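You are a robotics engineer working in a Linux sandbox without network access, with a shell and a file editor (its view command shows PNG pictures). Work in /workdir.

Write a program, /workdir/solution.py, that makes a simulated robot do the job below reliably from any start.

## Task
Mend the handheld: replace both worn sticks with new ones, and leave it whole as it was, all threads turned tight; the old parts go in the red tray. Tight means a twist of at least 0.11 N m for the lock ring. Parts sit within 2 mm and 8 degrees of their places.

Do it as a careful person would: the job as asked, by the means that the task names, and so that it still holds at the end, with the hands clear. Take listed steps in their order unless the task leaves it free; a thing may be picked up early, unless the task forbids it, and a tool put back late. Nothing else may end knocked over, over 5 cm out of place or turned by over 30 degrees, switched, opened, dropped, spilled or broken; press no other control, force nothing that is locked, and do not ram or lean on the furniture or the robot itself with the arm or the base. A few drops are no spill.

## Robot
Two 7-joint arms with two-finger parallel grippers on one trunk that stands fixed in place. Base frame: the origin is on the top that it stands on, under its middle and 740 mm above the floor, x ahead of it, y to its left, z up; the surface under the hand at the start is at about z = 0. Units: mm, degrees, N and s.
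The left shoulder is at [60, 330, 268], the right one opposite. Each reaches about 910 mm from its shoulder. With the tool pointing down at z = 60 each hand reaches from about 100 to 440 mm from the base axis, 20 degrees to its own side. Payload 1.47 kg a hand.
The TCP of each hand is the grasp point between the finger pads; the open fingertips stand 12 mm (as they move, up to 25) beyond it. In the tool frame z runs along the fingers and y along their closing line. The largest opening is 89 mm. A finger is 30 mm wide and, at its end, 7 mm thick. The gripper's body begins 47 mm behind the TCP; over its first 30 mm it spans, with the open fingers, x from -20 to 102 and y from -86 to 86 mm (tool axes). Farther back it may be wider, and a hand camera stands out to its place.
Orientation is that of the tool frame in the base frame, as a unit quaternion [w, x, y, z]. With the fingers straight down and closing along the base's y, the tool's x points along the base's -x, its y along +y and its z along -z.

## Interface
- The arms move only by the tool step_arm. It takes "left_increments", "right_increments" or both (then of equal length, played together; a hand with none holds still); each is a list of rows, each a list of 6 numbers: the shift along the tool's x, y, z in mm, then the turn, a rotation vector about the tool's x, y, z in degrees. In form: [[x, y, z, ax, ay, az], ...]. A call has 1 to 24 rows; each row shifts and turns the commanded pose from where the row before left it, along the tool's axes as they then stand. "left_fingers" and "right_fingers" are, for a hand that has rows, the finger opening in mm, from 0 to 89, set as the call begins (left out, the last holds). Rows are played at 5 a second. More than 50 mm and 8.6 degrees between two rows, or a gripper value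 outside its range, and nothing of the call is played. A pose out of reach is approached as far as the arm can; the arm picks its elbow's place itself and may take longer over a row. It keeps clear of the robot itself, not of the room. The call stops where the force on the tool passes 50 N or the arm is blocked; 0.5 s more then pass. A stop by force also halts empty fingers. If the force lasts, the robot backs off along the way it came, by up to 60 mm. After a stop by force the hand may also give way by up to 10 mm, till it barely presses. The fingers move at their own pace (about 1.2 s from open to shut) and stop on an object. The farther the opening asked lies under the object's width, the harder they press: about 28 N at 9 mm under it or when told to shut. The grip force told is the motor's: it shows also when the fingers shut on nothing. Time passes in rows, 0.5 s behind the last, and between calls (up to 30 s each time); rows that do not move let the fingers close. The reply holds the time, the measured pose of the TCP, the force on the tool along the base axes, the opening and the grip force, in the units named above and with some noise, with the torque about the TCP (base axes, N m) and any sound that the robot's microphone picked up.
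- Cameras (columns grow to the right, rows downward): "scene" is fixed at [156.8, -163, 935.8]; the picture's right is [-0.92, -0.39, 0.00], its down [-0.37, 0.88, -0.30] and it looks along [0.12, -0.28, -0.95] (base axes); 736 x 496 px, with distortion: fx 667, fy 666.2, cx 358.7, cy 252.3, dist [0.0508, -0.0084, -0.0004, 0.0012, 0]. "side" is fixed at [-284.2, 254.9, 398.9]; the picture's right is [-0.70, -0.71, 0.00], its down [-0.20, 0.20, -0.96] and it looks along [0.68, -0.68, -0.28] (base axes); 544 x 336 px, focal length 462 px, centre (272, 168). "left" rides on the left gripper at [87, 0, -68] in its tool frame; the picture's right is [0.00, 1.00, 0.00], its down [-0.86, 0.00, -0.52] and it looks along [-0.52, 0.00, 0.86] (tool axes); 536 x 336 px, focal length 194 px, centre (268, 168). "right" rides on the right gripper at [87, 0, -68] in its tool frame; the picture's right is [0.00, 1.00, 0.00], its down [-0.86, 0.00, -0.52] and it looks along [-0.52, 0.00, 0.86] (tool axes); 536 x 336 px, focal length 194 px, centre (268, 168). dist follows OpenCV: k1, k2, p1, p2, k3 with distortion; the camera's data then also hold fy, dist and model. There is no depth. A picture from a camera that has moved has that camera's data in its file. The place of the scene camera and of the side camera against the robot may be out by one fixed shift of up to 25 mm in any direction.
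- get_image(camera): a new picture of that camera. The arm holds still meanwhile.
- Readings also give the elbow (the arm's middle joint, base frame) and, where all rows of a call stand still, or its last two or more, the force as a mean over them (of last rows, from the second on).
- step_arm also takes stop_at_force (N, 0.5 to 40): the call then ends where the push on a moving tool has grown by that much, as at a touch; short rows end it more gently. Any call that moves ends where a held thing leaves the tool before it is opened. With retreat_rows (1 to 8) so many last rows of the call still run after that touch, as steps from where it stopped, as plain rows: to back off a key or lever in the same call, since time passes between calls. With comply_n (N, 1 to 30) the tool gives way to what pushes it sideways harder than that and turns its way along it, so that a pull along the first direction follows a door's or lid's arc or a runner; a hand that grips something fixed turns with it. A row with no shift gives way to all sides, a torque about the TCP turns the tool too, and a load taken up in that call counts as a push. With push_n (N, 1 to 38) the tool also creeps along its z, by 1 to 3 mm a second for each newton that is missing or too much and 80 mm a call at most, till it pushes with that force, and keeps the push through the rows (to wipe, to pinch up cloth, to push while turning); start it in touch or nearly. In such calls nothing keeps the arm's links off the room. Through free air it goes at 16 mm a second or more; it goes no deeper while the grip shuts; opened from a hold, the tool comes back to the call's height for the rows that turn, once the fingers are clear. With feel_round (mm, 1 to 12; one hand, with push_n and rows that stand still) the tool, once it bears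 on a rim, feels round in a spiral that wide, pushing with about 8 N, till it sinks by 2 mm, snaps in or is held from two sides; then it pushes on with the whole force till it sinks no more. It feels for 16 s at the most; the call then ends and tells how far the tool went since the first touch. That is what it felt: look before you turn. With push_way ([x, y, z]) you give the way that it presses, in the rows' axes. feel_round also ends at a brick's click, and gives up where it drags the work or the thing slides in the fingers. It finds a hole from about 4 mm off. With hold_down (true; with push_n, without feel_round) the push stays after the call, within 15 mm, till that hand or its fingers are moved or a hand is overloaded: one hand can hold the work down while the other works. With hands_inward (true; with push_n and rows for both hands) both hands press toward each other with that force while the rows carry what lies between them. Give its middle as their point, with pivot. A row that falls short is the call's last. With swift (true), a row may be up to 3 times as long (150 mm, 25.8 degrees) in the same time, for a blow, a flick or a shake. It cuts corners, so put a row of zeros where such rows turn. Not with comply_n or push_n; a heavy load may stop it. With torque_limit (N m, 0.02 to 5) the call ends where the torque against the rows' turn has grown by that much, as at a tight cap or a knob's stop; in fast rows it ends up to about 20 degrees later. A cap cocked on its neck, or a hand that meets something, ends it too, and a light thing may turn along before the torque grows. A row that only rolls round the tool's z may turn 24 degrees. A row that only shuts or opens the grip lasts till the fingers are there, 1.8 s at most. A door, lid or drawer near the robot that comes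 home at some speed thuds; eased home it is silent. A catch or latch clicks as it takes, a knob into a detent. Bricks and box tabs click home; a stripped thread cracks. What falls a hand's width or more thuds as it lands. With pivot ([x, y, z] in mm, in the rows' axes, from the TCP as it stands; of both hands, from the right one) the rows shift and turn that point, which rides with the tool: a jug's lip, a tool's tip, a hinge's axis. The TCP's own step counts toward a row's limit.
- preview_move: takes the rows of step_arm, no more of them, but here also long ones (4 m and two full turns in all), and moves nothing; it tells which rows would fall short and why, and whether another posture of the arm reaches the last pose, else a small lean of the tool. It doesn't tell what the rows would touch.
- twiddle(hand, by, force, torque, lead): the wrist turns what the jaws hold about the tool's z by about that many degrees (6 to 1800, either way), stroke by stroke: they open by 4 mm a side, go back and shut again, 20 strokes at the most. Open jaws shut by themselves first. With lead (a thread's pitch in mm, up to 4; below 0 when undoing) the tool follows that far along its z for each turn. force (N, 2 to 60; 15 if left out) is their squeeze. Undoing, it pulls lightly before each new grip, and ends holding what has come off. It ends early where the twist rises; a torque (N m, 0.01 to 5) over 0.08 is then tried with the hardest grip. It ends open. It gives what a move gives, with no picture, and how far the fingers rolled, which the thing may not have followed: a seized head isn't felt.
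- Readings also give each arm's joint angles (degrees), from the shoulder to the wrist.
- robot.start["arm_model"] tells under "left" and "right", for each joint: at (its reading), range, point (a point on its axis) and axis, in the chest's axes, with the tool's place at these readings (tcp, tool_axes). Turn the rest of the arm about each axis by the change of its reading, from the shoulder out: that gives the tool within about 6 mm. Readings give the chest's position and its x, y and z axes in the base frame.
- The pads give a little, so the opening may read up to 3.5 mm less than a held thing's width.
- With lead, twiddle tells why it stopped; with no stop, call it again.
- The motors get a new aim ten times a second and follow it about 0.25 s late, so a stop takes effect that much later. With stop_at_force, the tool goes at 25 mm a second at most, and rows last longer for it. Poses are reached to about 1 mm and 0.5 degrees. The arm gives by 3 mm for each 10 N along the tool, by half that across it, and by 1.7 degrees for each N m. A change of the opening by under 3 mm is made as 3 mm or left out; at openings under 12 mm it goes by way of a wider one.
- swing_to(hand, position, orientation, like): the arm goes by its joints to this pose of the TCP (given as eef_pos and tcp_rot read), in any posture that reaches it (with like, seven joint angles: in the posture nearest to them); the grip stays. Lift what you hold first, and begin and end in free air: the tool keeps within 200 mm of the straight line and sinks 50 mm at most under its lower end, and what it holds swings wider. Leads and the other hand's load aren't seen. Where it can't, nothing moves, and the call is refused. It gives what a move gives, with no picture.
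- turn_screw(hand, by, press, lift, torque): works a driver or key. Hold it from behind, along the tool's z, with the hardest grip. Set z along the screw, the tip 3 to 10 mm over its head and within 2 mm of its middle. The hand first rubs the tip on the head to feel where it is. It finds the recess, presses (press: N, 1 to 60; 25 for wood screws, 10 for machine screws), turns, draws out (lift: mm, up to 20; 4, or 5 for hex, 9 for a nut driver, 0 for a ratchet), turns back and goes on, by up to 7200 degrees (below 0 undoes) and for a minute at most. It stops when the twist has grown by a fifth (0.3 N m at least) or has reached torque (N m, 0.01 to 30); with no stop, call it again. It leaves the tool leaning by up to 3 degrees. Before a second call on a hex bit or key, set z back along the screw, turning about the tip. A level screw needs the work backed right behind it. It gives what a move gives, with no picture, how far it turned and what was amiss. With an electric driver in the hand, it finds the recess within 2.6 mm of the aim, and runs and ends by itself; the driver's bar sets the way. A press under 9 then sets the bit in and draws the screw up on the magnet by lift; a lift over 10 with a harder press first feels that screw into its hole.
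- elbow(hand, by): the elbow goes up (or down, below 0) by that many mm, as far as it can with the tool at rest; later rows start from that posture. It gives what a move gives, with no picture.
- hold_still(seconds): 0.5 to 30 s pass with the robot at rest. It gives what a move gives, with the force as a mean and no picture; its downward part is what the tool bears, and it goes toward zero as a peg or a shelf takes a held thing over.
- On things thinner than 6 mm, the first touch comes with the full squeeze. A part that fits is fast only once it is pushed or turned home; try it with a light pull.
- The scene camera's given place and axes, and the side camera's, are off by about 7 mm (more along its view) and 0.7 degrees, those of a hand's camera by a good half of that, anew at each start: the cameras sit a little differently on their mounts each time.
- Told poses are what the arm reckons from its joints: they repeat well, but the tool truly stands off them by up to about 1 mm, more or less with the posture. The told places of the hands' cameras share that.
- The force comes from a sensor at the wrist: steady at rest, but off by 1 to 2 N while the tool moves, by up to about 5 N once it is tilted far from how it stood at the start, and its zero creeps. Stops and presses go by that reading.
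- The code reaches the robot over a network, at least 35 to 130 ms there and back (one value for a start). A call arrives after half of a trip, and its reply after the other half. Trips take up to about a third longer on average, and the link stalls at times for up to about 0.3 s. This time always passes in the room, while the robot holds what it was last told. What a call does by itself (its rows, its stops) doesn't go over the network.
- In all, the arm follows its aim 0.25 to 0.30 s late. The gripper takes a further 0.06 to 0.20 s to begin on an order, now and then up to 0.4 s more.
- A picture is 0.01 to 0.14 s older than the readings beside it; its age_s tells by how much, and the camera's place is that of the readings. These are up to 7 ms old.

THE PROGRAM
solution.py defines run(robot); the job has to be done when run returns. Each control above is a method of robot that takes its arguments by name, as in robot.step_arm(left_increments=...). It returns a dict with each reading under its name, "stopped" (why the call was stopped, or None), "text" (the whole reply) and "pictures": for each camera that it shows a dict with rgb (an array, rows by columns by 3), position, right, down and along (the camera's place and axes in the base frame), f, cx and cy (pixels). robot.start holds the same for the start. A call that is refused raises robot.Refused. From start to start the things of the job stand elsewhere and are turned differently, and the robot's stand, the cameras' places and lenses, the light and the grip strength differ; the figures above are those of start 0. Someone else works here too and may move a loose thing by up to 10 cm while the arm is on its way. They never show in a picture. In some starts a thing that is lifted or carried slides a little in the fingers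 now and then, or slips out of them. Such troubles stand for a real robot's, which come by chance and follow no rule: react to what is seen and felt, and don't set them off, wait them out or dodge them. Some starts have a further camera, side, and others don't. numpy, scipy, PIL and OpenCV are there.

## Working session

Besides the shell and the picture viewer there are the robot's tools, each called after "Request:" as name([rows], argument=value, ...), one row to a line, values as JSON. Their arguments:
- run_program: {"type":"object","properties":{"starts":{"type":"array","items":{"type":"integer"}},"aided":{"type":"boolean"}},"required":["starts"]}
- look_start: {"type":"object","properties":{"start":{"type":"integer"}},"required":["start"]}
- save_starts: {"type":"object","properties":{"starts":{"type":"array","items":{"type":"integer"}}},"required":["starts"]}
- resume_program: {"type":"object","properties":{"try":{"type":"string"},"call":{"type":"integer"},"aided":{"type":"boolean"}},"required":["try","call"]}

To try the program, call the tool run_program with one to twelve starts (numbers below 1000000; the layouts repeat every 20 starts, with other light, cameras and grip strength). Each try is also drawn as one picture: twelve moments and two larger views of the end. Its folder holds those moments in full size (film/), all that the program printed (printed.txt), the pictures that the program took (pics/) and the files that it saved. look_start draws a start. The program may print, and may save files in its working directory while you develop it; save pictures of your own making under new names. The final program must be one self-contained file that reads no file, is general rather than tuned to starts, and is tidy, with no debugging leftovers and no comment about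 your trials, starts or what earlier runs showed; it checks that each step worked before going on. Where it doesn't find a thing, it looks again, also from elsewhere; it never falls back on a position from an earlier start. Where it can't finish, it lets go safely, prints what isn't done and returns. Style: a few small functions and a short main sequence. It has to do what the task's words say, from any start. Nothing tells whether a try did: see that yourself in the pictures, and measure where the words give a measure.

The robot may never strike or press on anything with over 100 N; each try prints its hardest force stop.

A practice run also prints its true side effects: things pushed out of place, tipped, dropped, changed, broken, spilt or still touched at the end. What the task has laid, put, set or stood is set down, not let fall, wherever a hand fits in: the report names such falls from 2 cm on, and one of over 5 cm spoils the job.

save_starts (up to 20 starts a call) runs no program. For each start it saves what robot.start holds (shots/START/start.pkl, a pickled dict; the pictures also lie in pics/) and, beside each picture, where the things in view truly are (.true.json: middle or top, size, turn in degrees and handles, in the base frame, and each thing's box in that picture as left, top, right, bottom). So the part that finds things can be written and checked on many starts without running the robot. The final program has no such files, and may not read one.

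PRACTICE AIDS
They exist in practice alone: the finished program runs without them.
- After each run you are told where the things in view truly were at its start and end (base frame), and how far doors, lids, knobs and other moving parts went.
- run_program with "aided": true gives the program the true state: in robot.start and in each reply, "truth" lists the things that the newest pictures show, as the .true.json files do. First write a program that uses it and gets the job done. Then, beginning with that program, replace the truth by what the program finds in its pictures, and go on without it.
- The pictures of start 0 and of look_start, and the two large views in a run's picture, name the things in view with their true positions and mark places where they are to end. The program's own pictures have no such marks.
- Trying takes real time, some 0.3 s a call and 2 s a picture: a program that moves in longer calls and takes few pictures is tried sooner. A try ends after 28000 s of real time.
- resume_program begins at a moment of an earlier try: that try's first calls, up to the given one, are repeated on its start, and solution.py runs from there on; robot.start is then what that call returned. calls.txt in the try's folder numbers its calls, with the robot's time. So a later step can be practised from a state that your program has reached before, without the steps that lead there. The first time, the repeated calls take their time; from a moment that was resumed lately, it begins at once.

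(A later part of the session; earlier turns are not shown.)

```bash
cd /workdir; ls; ls dev runs; cat dev/base.py dev/plan.py
```

```text
dev
pics
runs
shots
solution.py
start0
v
dev:
aided.py
base.py
e1.py
e10.py
e11.py
e12.py
e13.py
e14.py
e2.py
e3.py
e4.py
e5.py
e6.py
e7.py
e8.py
e9.py
k1.py
k2.py
k3.py
kin.py
lay.py
mont.py
mounts.pk
moves.py
ortho.py
plan.py
show.py
t1.py
tplan.py
tv1.py
vis.py

runs:
002_start1
003_start11
003_start13
004_start0
004_start11
004_start13
007_start11
007_start33
008_start11
009_start11
009_start13
010_start11
011_start11
012_start11
013_start11
014_start11
015_start11
016_start11
017_start11
018_start11
019_start13
019_start2
020_start10
020_start3
020_start4
020_start5
020_start6
020_start7
020_start8
020_start9
import numpy as np, cv2, pickle, time
from scipy.spatial.transform import Rotation as Rot
np.set_printoptions(precision=2, suppress=True, linewidth=200)
DOWN = np.diag([-1.0, 1.0, -1.0])
def ori(yaw=0, pitch=0, roll=0):
    return Rot.from_euler('z', yaw, degrees=True).as_matrix() @ DOWN @ Rot.from_euler('yx', [pitch, roll], degrees=True).as_matrix()
class Arm:
    def __init__(s, robot, hand='right'):
        s.robot, s.hand = robot, hand
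        s.n = 0
        s.take(robot.start)
        if 'right_eef_pos' not in robot.start: s.take(robot.hold_still(seconds=0.5))
        s.sync()
    def sync(s):
        s.cp, s.cR = s.p.copy(), s.R.copy()
    def take(s, r):
        s.r = r; h = s.hand
        if h + '_eef_pos' in r:
            s.p = np.array(r[h + '_eef_pos'], float)
            q = r[h + '_tcp_rot']
            s.R = Rot.from_quat([*q[1:], q[0]]).as_matrix()
            s.f = np.array(r[h + '_ft_force']); s.tq = np.array(r[h + '_ft_torque'])
            s.w = r[h + '_grip_width']; s.gf = r[h + '_grip_force']; s.j = np.array(r[h + '_joint angles'])
        return r
    def show(s, tag=''):
        e = Rot.from_matrix(s.R @ DOWN.T).as_euler('zyx', degrees=True)
        print(f"{tag:14s} t={s.r.get('t')} p={s.p} e={e} f={s.f} tq={np.round(s.tq*1000)} w={s.w} gf={s.gf} j={s.j} stop={s.r.get('stopped')}")
    def step(s, rows, fingers=None, **kw):
        a = {s.hand + '_increments': [[float(x) for x in r] for r in rows]}
        if fingers is not None: a[s.hand + '_fingers'] = float(fingers)
        r = s.take(s.robot.step_arm(**a, **kw))
        for row in rows:
            s.cp = s.cp + s.cR @ np.array(row[:3], float); s.cR = s.cR @ Rot.from_rotvec(np.array(row[3:], float), degrees=True).as_matrix()
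        if r['stopped'] or 'push_n' in kw or 'comply_n' in kw: s.sync()
        return r
    def rows(s, p, R=None, mm=40, deg=8):
        R = s.cR if R is None else R
        d = np.array(p, float) - s.cp
        rv = Rot.from_matrix(s.cR.T @ R).as_rotvec()
        n = int(max(1, np.ceil(np.linalg.norm(d) / mm), np.ceil(np.degrees(np.linalg.norm(rv)) / deg)))
        return [[*((s.cR @ Rot.from_rotvec(rv * i / n).as_matrix()).T @ d / n), *np.degrees(rv / n)] for i in range(n)]
    def go(s, p, R=None, fingers=None, mm=40, deg=8, **kw):
        R = s.cR if R is None else R
        while True:
            rows = s.rows(p, R, mm, deg)
            r = s.step(rows[:24], fingers, **kw)
            if len(rows) <= 24 or r['stopped']: return r
    def grip(s, w):
        return s.step([[0] * 6], w)
    def snap(s, name, cam=None):
        r = s.robot.get_image(camera=cam or s.hand)
        s.take(r)
        pic = r['pictures'][cam or s.hand]
        pickle.dump(dict(pic=pic, p=s.p, R=s.R, w=s.w, truth=r.get('truth')), open(f'{name}.pkl', 'wb'))
        cv2.imwrite(f'{name}.png', pic['rgb'][..., ::-1])
        return r
def things(r, name):
    t = r['truth']
    t = t['things'] if isinstance(t, dict) else t
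    return sorted([x for x in t if x['name'] == name], key=lambda x: x.get('centre', x.get('top'))[1])
def rodr(a, t):
    K = np.array([[0,-a[2],a[1]],[a[2],0,-a[0]],[-a[1],a[0],0]])
    return np.eye(3)+np.sin(t)*K+(1-np.cos(t))*K@K
def quat(R):
    q = Rot.from_matrix(R).as_quat(); return [float(q[3]), *map(float, q[:3])]
def swing(a, p, R, like=None):
    kw = {} if like is None else dict(like=[float(x) for x in like])
    r = a.take(a.robot.swing_to(hand=a.hand, position=[float(x) for x in p], orientation=quat(R), **kw))
    a.cp, a.cR = np.array(p, float), R
    return r
def brief(r):
    return ' | '.join(l for l in r['text'].split('\n') if not l.startswith(('left_', 'right_', 'chest', 't:')))

def short(a, tag, names=('lock ring',), near=None):
    e = Rot.from_matrix(a.R @ DOWN.T).as_euler('zyx', degrees=True)
    t = [x for x in a.r.get('truth', []) if x['name'] in names and np.hypot(*(np.array(x['centre'][:2]) - a.p[:2])) < 40]
    print(f"{tag:7s} t={a.r.get('t')} p={a.p} e={e} f={a.f} tq={np.round(a.tq*100).astype(int)} w={a.w} gf={a.gf} {(a.r['stopped'] or '')[:90]}", [(x['name'][:4], x['centre'], x['yaw'], x['tilt'], x['foot_top_z']) for x in t])
WORK_POSTURE = np.array([110.0, 35.0, -122.0, 138.0, -148.0, -68.0, -30.0])
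HAND_BALLS = np.array([[0, 0, -140, 55], [0, 60, -55, 35], [0, -60, -55, 35], [87, 0, -68, 30], [0, 25, 5, 25], [0, -25, 5, 25]], float)

def forward(start, q):
    """Joint points, TCP and tool axes of the right arm for each row of joint angles."""
    model, chest = start['arm_model']['right'], np.array(start['chest position'])
    turn, shift, points = np.tile(np.eye(3), (len(q), 1, 1)), np.tile(chest, (len(q), 1)), []
    for i, (point, axis) in enumerate(zip(np.array(model['point']), np.array(model['axis']))):
        points.append(turn @ point + shift)
        turn = turn @ Rot.from_rotvec(np.outer(q[:, i] - model['at'][i], axis), degrees=True).as_matrix()
        shift = points[-1] - turn @ point
    return np.stack(points, 1), turn @ model['tcp'] + shift, turn @ np.array(model['tool_axes']).T

def off_segment(points, a, b):
    t = np.clip(((points - a) * (b - a)).sum(-1) / ((b - a) ** 2).sum(-1), 0, 1)
    return np.linalg.norm(points - a - t[..., None] * (b - a), axis=-1)

def clearances(start, q):
    joints, tcp, axes = forward(start, q)
    shoulder, elbow, wrist = joints[:, 1:2], joints[:, 3:4], joints[:, 4:5]
    hand = tcp[:, None] + HAND_BALLS[:, :3] @ axes.transpose(0, 2, 1)
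    balls = np.concatenate([elbow, (elbow + wrist) / 2, wrist, hand], 1)
    radii = np.r_[135, 110, 100, HAND_BALLS[:, 3]]
    x, y, z = balls.transpose(2, 0, 1)
    leaflet = np.maximum(z - 270, 0.81 * (355 - x) + 0.59 * z)
    trunk = off_segment(balls, np.array([20.0, 0, 0]), np.array([-120.0, 0, 900])) - 15
    room = np.stack([y + 495, 120 - y, 645 - x, z - 90, leaflet, trunk], 1) - radii
    own = np.minimum(off_segment(hand, shoulder, joints[:, 2:3]), off_segment(hand, shoulder, shoulder * [1, 1, 0])) 
    own = np.minimum(own, np.linalg.norm(hand - shoulder, axis=-1) - 20)
    return np.hstack([room.reshape(len(q), -1), own - 70 - radii[3:]])

def plan_posture(start, q0, rng):
    limits = np.array(start['arm_model']['right']['range'])
    least = np.minimum(clearances(start, q0[None])[0] - 3, 15)
    best, score = None, -np.inf
    vias = np.linspace(q0, WORK_POSTURE, 5)
    for k in range(1500):
        trial = vias.copy()
        trial[1:-1] = np.clip(trial[1:-1] + rng.normal(0, rng.choice([4, 15, 40]), (3, 7)) * (rng.random((3, 7)) < 0.3) * (k > 0), limits[:, 0] + 10, limits[:, 1] - 10)
        path = np.concatenate([np.linspace(a, b, 12) for a, b in zip(trial, trial[1:])])
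        short = np.maximum(least - clearances(start, path), 0)
        value = -short.max(1).sum() - short.max() * 10 - 0.02 * np.linalg.norm(np.diff(trial, axis=0), axis=1).sum()
        if value > score: vias, score, worst = trial, value, short.max()
    return vias, worst
```

```bash
cd /workdir; cat dev/aided.py; cat dev/vis.py; cat dev/tv1.py; cat dev/show.py
```

```text
def heading(xy):
    return np.degrees(np.arctan2(xy[1] + 330, xy[0] - 60))

class Failure(Exception): pass

class Hand:
    def __init__(s, robot):
        s.robot, s.n = robot, 0
        s.read(robot.start); s.aim, s.axes = s.p, s.R
    def read(s, r):
        s.r = r
        s.p, s.width, s.stopped = np.array(r['right_eef_pos'], float), r['right_grip_width'], r['stopped'] if 'stopped' in r else None
        s.R = Rot.from_quat(np.roll(r['right_tcp_rot'], -1)).as_matrix()
        s.force, s.torque = np.array(r['right_ft_force']), np.array(r['right_ft_torque'])
    @property
    def yaw(s):
        return (np.degrees(np.arctan2(-s.axes[1, 0], -s.axes[0, 0])) - 60) % 360 - 300
    def step(s, rows, fingers=None, **kw):
        if fingers is not None: kw['right_fingers'] = fingers
        s.read(s.robot.step_arm(right_increments=np.array(rows, float).tolist(), **kw))
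        for row in np.array(rows, float):
            s.aim, s.axes = s.aim + s.axes @ row[:3], s.axes @ Rot.from_rotvec(row[3:], degrees=True).as_matrix()
        if s.stopped or 'push_n' in kw: s.aim, s.axes = s.p, s.R
        if s.stopped and 'asked' not in s.stopped: s.log('STOP ' + s.stopped)
    def go(s, xy, z, yaw=None, mm=30, **kw):
        yaw = s.yaw if yaw is None else yaw
        n = int(np.ceil(max(np.linalg.norm([*xy, z] - s.aim) / mm, abs(yaw - s.yaw) / 8, 1)))
        points, frames = np.linspace(s.aim, [*xy, z], n + 1), [s.axes] + [ori(y) for y in np.linspace(s.yaw, yaw, n + 1)[1:]]
        rows = [[*(a.T @ (q - p)), *Rot.from_matrix(a.T @ b).as_rotvec(degrees=True)] for p, q, a, b in zip(points, points[1:], frames, frames[1:])]
        for i in range(0, n, 24):
            s.step(rows[i:i + 24], **kw)
            if s.stopped: return False
        return True
    def lift(s, z, **kw): return s.go(s.aim[:2], z, **kw)
    def grip(s, w): s.step([[0] * 6], w)
    def touch(s, xy, z, force=2.5):
        s.go(xy, z, mm=2.5, stop_at_force=force)
        return s.p[2]
    def look(s, name):
        r = s.robot.get_image(camera='right'); s.n += 1
        s.truth = r['truth']
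        pickle.dump(dict(pic=r['pictures']['right'], p=s.p, R=s.R, w=s.width, truth=r['truth'], aim=s.aim), open(f'{s.n:02d}_{name}.pkl', 'wb'))
    def log(s, tag):
        t = [x for x in s.r.get('truth', []) if 'centre' in x and x['name'] in ('lock ring', 'new stick', 'worn stick') and np.hypot(*(np.array(x['centre'][:2]) - s.p[:2])) < 30]
        print(f"{tag:8s} t={s.r.get('t')} p={s.p} yaw={s.yaw:.0f} fz={s.force[2]} tq={s.torque[2]} w={s.width}", [(x['name'][:4], (np.array(x['centre']) - s.p).round(1).tolist(), x['yaw'], x['tilt']) for x in t], [l for l in s.r['text'].split('\n') if 'sound' in l.lower()])

def see(h, name):
    out = []
    for t in h.truth:
        if t['name'] == name:
            c = np.array(t.get('centre') or t['top'], float); a = np.radians(t['yaw'] + 90)
            if 'stick' in name: c[:2] += 2 * np.array([np.cos(a), np.sin(a)])
            out.append((c[:2], t['yaw'] + 90, c[2], t.get('tilt', 0)))
    return out
def nearest(h, name, xy):
    return min(see(h, name), key=lambda t: np.linalg.norm(t[0] - xy))

def unfold(h):
    robot = h.robot
    l = Arm(robot, 'left')
    l.go([l.p[0] - 30, l.p[1], 350]); l.go([330, 300, 350])
    h.grip(58)
    vias, worst = plan_posture(robot.start, np.array(robot.start['right_joint angles']), np.random.default_rng(0))
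    _, tcps, axes = forward(robot.start, vias)
    for q, p, R in list(zip(vias, tcps, axes))[1:]:
        h.read(robot.swing_to(hand='right', position=p.tolist(), orientation=quat(R), like=q.tolist()))
        if h.stopped: h.log('SWING ' + h.stopped)
    h.aim, h.axes = h.p, h.R
    h.step([[0, 0, 0, *Rot.from_matrix(h.axes.T @ ori(h.yaw)).as_rotvec(degrees=True)]])

def roll(h, deg, per, dz=0, **kw):
    n = int(np.ceil(abs(deg) / per))
    h.step([[0] * 6] + [[0, 0, dz / n, 0, 0, deg / n]] * n, **kw)

def unscrew(h, c):
    mid = heading(c) - 180
    h.go(c, 85, mid - 45, fingers=56); h.look('ring')
    c = nearest(h, 'lock ring', c)[0]
    h.go(c, 70); h.touch(c, 54.5); h.log('down')
    for k in range(16):
        roll(h, -90, 15, -0.375, fingers=30)
        if k >= 7:
            h.step([[0] * 6] * 3); f0 = h.force[2]
            h.step([[0, 0, -3, 0, 0, 0]] + [[0] * 6] * 3); h.log(f'pull{k} {h.force[2] - f0:.1f}')
            if h.force[2] - f0 > -1.2: break
            h.step([[0, 0, 3, 0, 0, 0]])
        roll(h, 90, 22.5, fingers=52)
    h.lift(86, mm=8); h.log('off'); h.look('ring_held')
    return c

def run(robot):
    h = Hand(robot); unfold(h); h.log('work')
    h.look('ov0'); T = {}
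    h.go([300, -280], 200, -90); h.look('ov1')
    h.go([300, -130], 200, -90); h.look('ov2')
    h.go([290, -250], 180, -160); h.look('ov3')
    sockets = sorted([t[0] for t in see(h, 'lock ring')], key=lambda c: -c[1])
    mid = np.mean(sockets, 0)
    red = see(h, 'red tray'); new = see(h, 'new stick')
    h.go([290, -250], 180, -90); h.look('ov4')
    red = red or see(h, 'red tray'); new = see(h, 'new stick') if len(new) < 2 else new
    c = sockets[0]; y0 = heading(c) - 180
    for i, (yaw, z, d) in enumerate([(45, 85, 0), (-45, 85, 0), (0, 140, 0), (0, 85, 50), (60, 85, 0)]):
        h.go(c + [d * .5, -d], z, y0 + yaw); h.look('cal')
    spots = [mid + [-20, 172], mid + [42, 172]]
    for k, c in enumerate(sockets):
        sockets[k] = unscrew(h, c)
        s = spots[k]
        h.go(s, 86, heading(s) - 180); h.log('carried')
        h.lift(45); h.touch(s, 22); h.log('parked'); h.grip(56); h.lift(85); h.look('parked')
    for k, c in enumerate(sockets):
        h.go(c, 85, heading(c) - 145, fingers=36); h.look('worn')
        c = nearest(h, 'worn stick', c)[0]
        h.go(c, 65, mm=8); h.grip(5); h.log('worn'); h.lift(98, mm=8); h.log('out'); h.look('worn_held')
        r = red[0][0]
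        h.go(r - [40, 0], 98, heading(r) - 150); h.look('red'); h.log('carried')
        red = see(h, 'red tray'); r, a = red[0][0], np.radians(red[0][1] + 90)
        r = r + (25 if k == 0 else -25) * np.array([np.cos(a), np.sin(a)])
        h.go(r, 98); h.look('red_over'); h.lift(68); h.touch(r, 48); h.log('in tray'); h.grip(36); h.lift(90); h.look('red_done')
    for k, c in enumerate(sockets):
        yaw = heading(c) - 145
        h.go(c, 90, yaw, fingers=36); h.look('socket')
        rr = nearest(h, 'handheld', c); c = rr[0] + [11.7, 84 - 168 * k]
        n = min(new, key=lambda t: -t[0][1]); new = [t for t in new if t is not n]
        h.go(n[0], 85, yaw + n[1]); h.look('new')
        n = nearest(h, 'new stick', n[0])
        h.go(n[0], 85, yaw + n[1]); h.touch(n[0], 55); h.grip(5); h.log('new'); h.lift(98, mm=12); h.look('new_held')
        h.go(c, 98, yaw); h.log('carried'); h.look('new_over')
        for d in [(0, 0)] + [(r * np.cos(a), r * np.sin(a)) for r, m in ((1.2, 6), (2.4, 12)) for a in np.arange(m) * 2 * np.pi / m]:
            h.go(c + d, 87, yaw); z = h.touch(c + d, 60); h.log('probe')
            if z < 76: break
        for dy in (0, 4, -4, 8, -8):
            if z < 67: break
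            h.go(c + d - [1, 0], z + 1, yaw + dy); z = h.touch(c + d - [1, 0], 60); h.log('key')
        h.grip(36); h.lift(85); h.look('new_in'); h.log('new_in')
    for k, c in enumerate(sockets):
        s = spots[k]; y0 = heading(c) - 180
        h.go(c, 85, y0 + 45, fingers=56); h.look('fitted'); c = nearest(h, 'new stick', c)[0]
        h.go(s, 85, heading(s) - 180); h.lift(60); h.look('loose')
        s = nearest(h, 'lock ring', s)[0]
        h.go(s, 50); h.touch(s, 27); h.grip(30); h.log('ring'); h.lift(86, mm=15); h.look('loose_held')
        h.go(c, 86, y0 + 45); h.log('carried'); h.look('ring_over')
        for d in [(0, 0)] + [(r * np.cos(a), r * np.sin(a)) for r, m in ((1.5, 6), (3, 12)) for a in np.arange(m) * 2 * np.pi / m]:
            h.go(c + d, 77); z = h.touch(c + d, 52); h.log('probe')
            if z < 65: break
        turned = 0
        for i in range(16):
            y = h.yaw
            roll(h, 90, 15 if 0 < i < 6 else 9, 0.375, fingers=30, torque_limit=0.1, **(dict(push_n=2) if i == 0 else {})); h.log(f'turn{i}')
            while h.stopped or h.torque[2] > 0.07:
                if h.yaw < y0 - 50 or h.torque[2] > 0.22 and not h.stopped: break
                h.step([[0, 0, 0, 0, 0, 3]] + [[0] * 6] * 3); h.log('snug')
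            turned += y - h.yaw
            if h.torque[2] > 0.22: break
            h.grip(52); h.go(c, 56, h.yaw); roll(h, -90, 22.5)
        print('TURNED', turned)
        h.grip(56); h.lift(85); h.look('done'); h.log('done')
    h.go([290, -250], 180, -160); h.look('end'); print(' ' * 2100)
import numpy as np, cv2
from scipy.optimize import least_squares
from scipy.spatial.transform import Rotation as Rot

class View:
    def __init__(self, picture, mount):
        self.rgb = picture['rgb'].astype(np.float32)
        self.told_place = np.array(picture['position'], float)
        self.told_axes = np.array([picture['right'], picture['down'], picture['along']], float)
        self.f, self.middle, self.mount = picture['f'], np.array([picture['cx'], picture['cy']]) - 0.5, mount
    def pose(self):
        return self.told_place + self.mount[:3] @ self.told_axes, Rot.from_rotvec(self.mount[3:], degrees=True).as_matrix() @ self.told_axes
    def pixel(self, points):
        place, axes = self.pose()
        local = (points - place) @ axes.T
        return self.middle + self.f * local[..., :2] / np.maximum(local[..., 2:], 1)
    def sample(self, xy, z):
        where = self.pixel(np.dstack([xy, np.full(xy.shape[:2], z)])).astype(np.float32)
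        return cv2.remap(self.rgb, where, None, cv2.INTER_CUBIC, borderMode=cv2.BORDER_REPLICATE)

def grid(centre, half, step):
    ticks = np.arange(-half, half + step / 2, step)
    return np.dstack(np.meshgrid(ticks, ticks, indexing='ij')) + centre[:2]

def lightness(rgb): return np.log(rgb @ np.float32([.3, .3, .4]) + 15)
def blueness(rgb): return (rgb[..., 2] - rgb[..., 0]) / 50

RING = (lightness, ((21.7, -1), (11.3, 1)))
COLLAR = (lightness, ((18, -1), (15, 1)))
CAP = (blueness, ((9, -1),))

def circle_map(view, kind, xy, z):
    shade, edges = kind
    step = xy[1, 0, 0] - xy[0, 0, 0]
    slope = np.dstack(np.gradient(cv2.GaussianBlur(shade(view.sample(xy, z)), (0, 0), 0.7 / step), step))
    slope /= np.linalg.norm(slope, axis=-1, keepdims=True) + 0.04
    around = grid(np.zeros(2), 24, step)
    far = np.linalg.norm(around, axis=-1, keepdims=True) + 1e-6
    bands = [(np.exp(-((far - radius) / step) ** 2), sign) for radius, sign in edges]
    kernel = sum(sign * band / band.sum() for band, sign in bands) * around / far / len(edges)
    return sum(cv2.filter2D(slope[..., i], -1, kernel[..., i].astype(np.float32), borderType=cv2.BORDER_CONSTANT) for i in (0, 1))

def refine(view, kind, centre, z, info=None):
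    shade, edges = kind
    turn = np.linspace(0, 2 * np.pi, 72, endpoint=False)
    rays, along = np.c_[np.cos(turn), np.sin(turn)], np.arange(-2, 2.01, 0.2)
    fit = np.r_[centre, np.zeros(len(edges))]
    for _ in range(3):
        rows, offs, weights = [], [], []
        for i, (radius, sign) in enumerate(edges):
            profile = shade(view.sample(fit[:2] + rays[:, None] * (radius + fit[2 + i] + along)[:, None], z))
            rise = np.maximum(sign * np.gradient(profile, 0.2, axis=1), 0) ** 3 * np.exp(-(along / 1.6) ** 2) + 1e-9
            rows.append(np.c_[rays, np.tile(np.eye(len(edges))[i], (72, 1))])
            offs.append(rise @ along / rise.sum(1))
            weights.append(np.minimum(np.cbrt(rise.max(1)) / 0.15, 1))
        rows, offs, weights = map(np.concatenate, (rows, offs, weights))
        fit += least_squares(lambda x: weights * (rows @ x - offs), 0 * fit, loss='soft_l1', f_scale=0.2).x
    if info is not None: info.append(fit[2:])
    return np.r_[fit[:2], z]

def spot(view, kind, guess, reach, info=None):
    xy = grid(guess, reach + 26, 1.0)
    score = circle_map(view, kind, xy, guess[2])[26:-26, 26:-26]
    best = np.unravel_index(score.argmax(), score.shape)
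    return refine(view, kind, xy[26:-26, 26:-26][best], guess[2], info), score[best]

def calibrate(sightings, rings, mount):
    def misfit(x):
        mount[:] = x[:6]
        errors = [(view.pixel(np.r_[x[6 + 2 * i:8 + 2 * i], 38]) - pixel) / 0.5 for view, i, pixel in sightings]
        return np.r_[np.concatenate(errors), x[:3] / 4, x[3:6] / 0.5]
    fit = least_squares(misfit, np.r_[mount, np.ravel(rings)], loss='soft_l1')
    misfit(fit.x)
    return fit.x[6:].reshape(-1, 2), fit.fun[:-6] * 0.5
import sys,glob,pickle; sys.path.insert(0,'dev')
from vis import *
np.set_printoptions(precision=2,suppress=True,linewidth=200)
def tr(d,name):
    out=[]
    for t in d['truth']:
        if t['name']==name:
            c=np.array(t['centre'],float); a=np.radians(t['yaw']+90)
            if 'stick' in name: c[:2]+=2*np.array([np.cos(a),np.sin(a)])
            out.append(np.r_[c[:2],c[2]+(18.3 if 'stick' in name else 5.3),t['yaw']+90])
    return sorted(out,key=lambda c:-c[1])
def load(d,pat): return [pickle.load(open(f,'rb')) for f in sorted(glob.glob(f'{d}/{pat}.pkl'))]
def calib(d,verbose=False):
    mount=np.zeros(6); D=load(d,'*cal')+load(d,'01_ov0'); rings=np.array(tr(load(d,'01_ov0')[0],'lock ring'))[:,:2]
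    for it in range(2):
        S=[];info=[];sc=[]
        for k,x in enumerate(D):
            v=View(x['pic'],mount)
            for i in ([0] if k<5 else [0,1]):
                p,s=spot(v,RING,np.r_[rings[i],38],14,info); S.append((v,i,v.pixel(p))); sc.append(s)
        r,res=calibrate(S,rings,mount)
    if verbose: print(d[-8:],mount,(r-rings).ravel(),'rms',res.std().round(2),np.mean(info,0),np.array(sc))
    return mount
RUNS=sorted(glob.glob('runs/019*')+glob.glob('runs/020*'))
if __name__=='__main__':
  M={}
  for d in RUNS: M[d]=calib(d,True)
  pickle.dump(M,open('dev/mounts.pk','wb'))
  for pat,kind,name,z in [('*_ring',RING,'lock ring',38),('*_parked',RING,'lock ring',11),('*_loose',RING,'lock ring',11),('*_done',RING,'lock ring',38),('*_new',CAP,'new stick',40.5),('*_new_in',CAP,'new stick',50.5),('*_fitted',CAP,'new stick',50.5),('*_worn',COLLAR,'worn stick',32),('*_new_in',COLLAR,'new stick',32)]:
    E=[];info=[];sc=[]
    for d in RUNS:
      if d.endswith('t10'): continue
      for x in load(d,'[0-9][0-9]'+pat[1:]):
        c=min(tr(x,name),key=lambda c:np.linalg.norm(c[:2]-x['p'][:2]))
        if np.linalg.norm(c[:2]-x['p'][:2])>10: continue
        p,s=spot(View(x['pic'],M[d]),kind,np.r_[c[:2],z],30,info); E.append(np.r_[p[:2]-c[:2],0]@x['R']); sc.append(s)
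    E=np.array(E); print(pat,len(E),'bias',E.mean(0)[:2],'sd',E.std(0)[:2],'max',abs(E).max(0)[:2],'dr',np.mean(info,0),np.std(info,0),'score',np.min(sc).round(2),np.mean(sc).round(2))
import sys,glob,pickle,numpy as np,cv2,argparse
sys.path.insert(0,'dev'); from mont import mont
ap=argparse.ArgumentParser();ap.add_argument('files',nargs='+');ap.add_argument('-o',default='/workdir/v/a.png');ap.add_argument('-c',type=int,default=3);ap.add_argument('-s',type=float,default=1);ap.add_argument('--crop',type=int,nargs=4)
a=ap.parse_args(); ims=[]
for f in a.files:
    im=np.ascontiguousarray(pickle.load(open(f,'rb'))['pic']['rgb'][...,::-1])
    if a.crop: im=im[a.crop[1]:a.crop[3],a.crop[0]:a.crop[2]]
    im=cv2.resize(im,None,fx=a.s,fy=a.s,interpolation=cv2.INTER_CUBIC)
    cv2.putText(im,f.split('start')[-1][:-4],(3,14),0,0.45,(0,255,255),1); ims.append(im)
mont(ims,a.o,a.c,1)
```

```bash
cd /workdir; python3 dev/show.py runs/019_start*/01_ov0.pkl runs/020_start*/01_ov0.pkl -c 3 -s 1 -o v/a.png; python3 dev/show.py runs/020_start3/0[2-9]*.pkl runs/020_start3/1[0-3]*.pkl -c 3 -o v/b.png; ls shots; ls shots/0 shots/0/*
```

```text
0
1
10
11
111
12
13
131
133
14
15
151
16
17
171
173
18
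19
2
20
21
22
23
24
25
26
27
28
29
3
30
31
32
33
34
35
36
37
38
39
4
41
43
5
50
51
53
58
59
6
63
7
71
73
8
9
91
93
shots/0/start.pkl

shots/0:
pics
start.pkl

shots/0/pics:
000_left.json
000_left.png
000_left.true.json
000_right.json
000_right.png
000_right.true.json
000_scene.json
000_scene.png
000_scene.true.json
000_side.json
000_side.png
000_side.true.json
```

View /workdir/v/a.png

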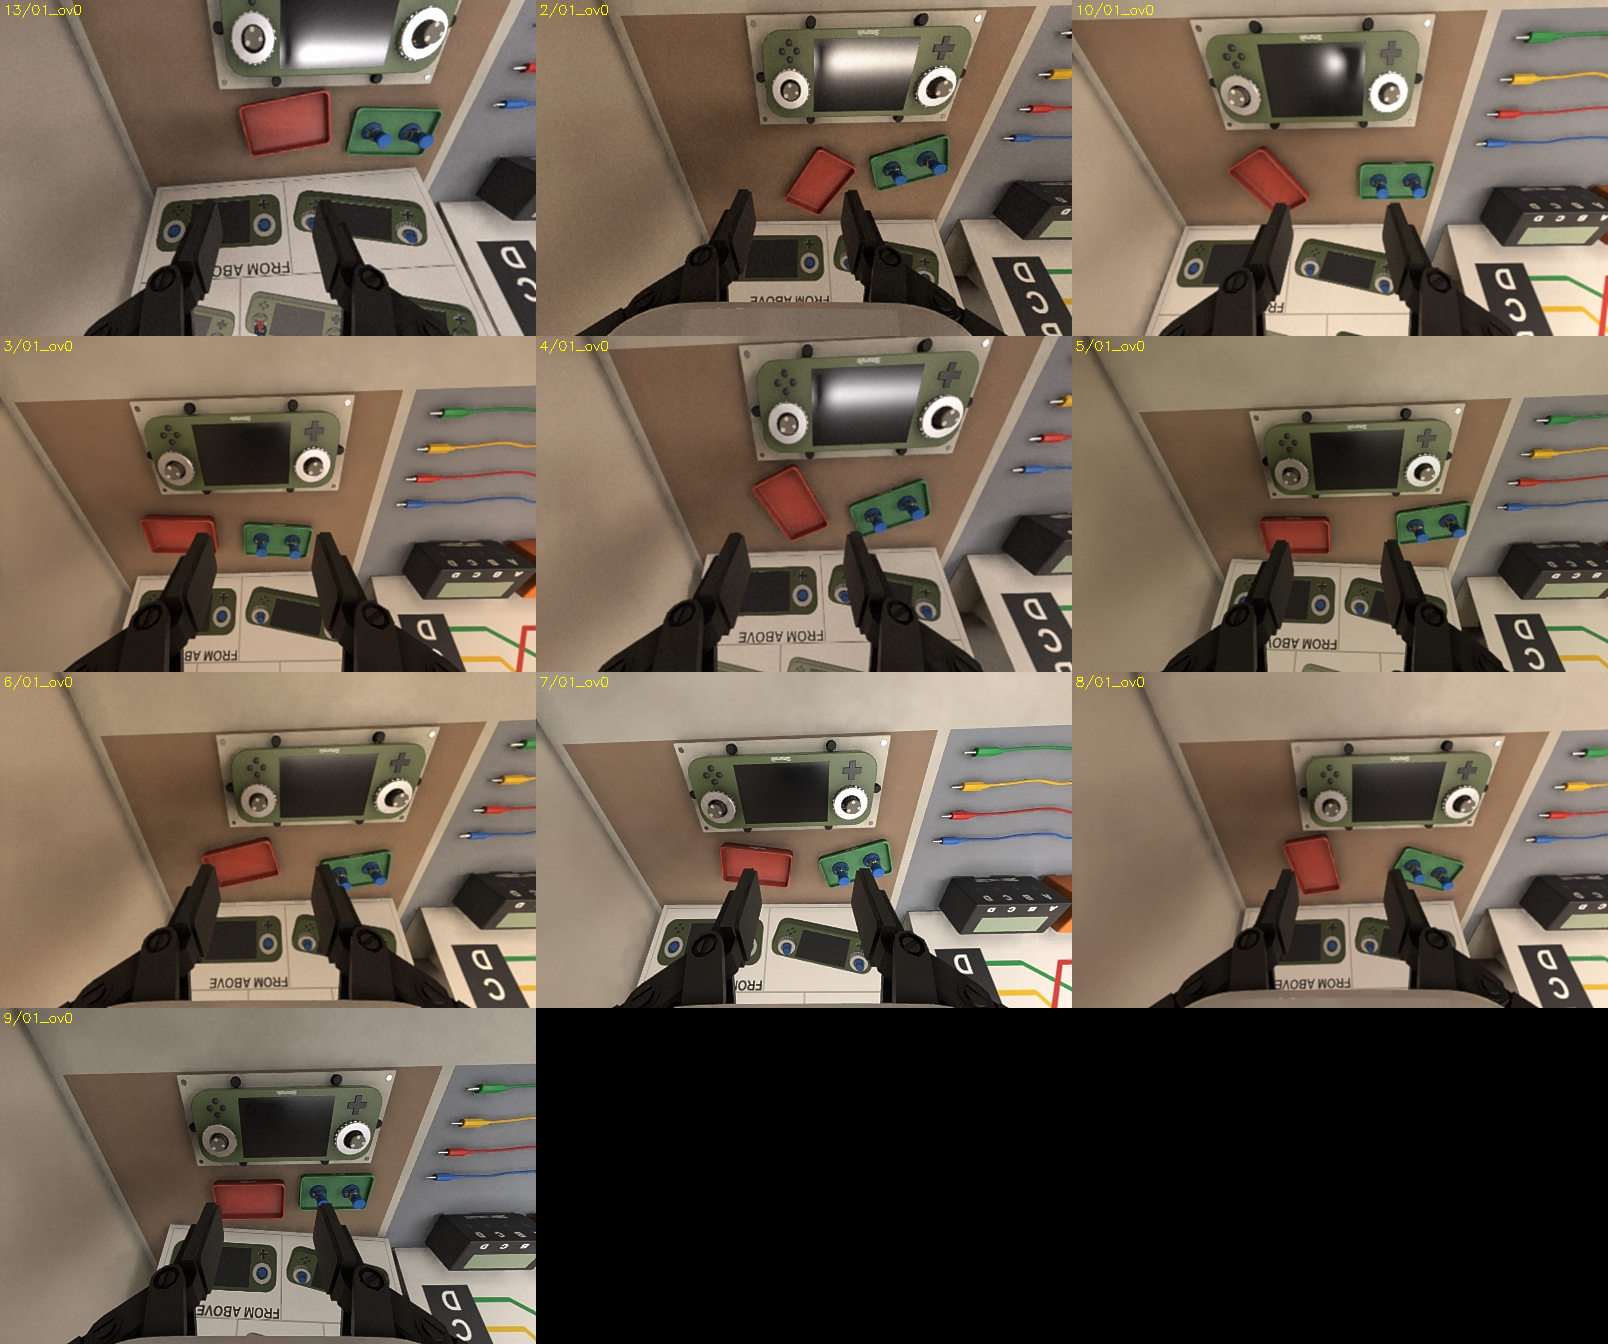

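View /workdir/v/b.png

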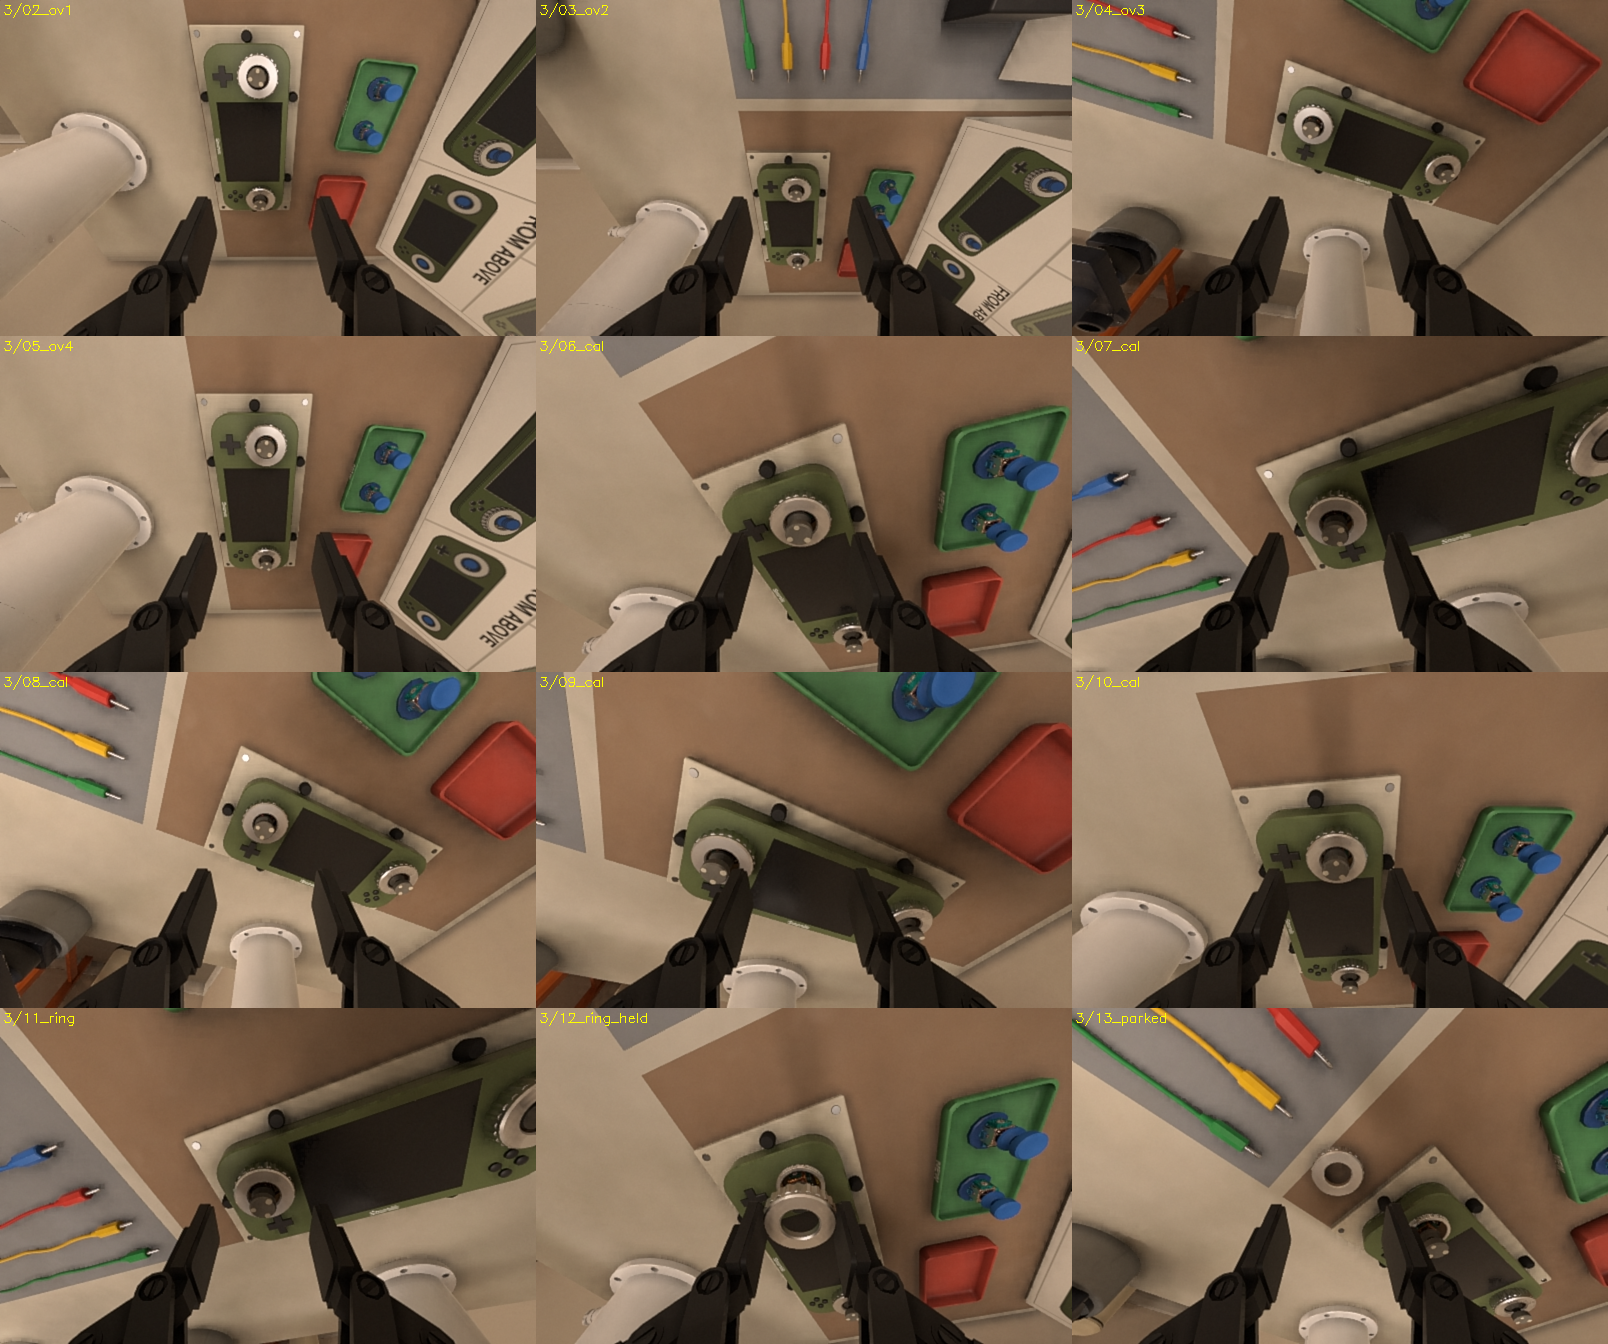

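```bash
cd /workdir; python3 dev/show.py runs/020_start3/{17,18,19,20,21,27,28,29,30,31,37,38,39,40,41}_*.pkl -c 3 -o v/a.png; python3 dev/show.py runs/0{19,20}_start*/{28,33}_new.pkl -c 5 -s 3 --crop 218 150 318 250 -o v/b.png
```

```text
(no output)
```

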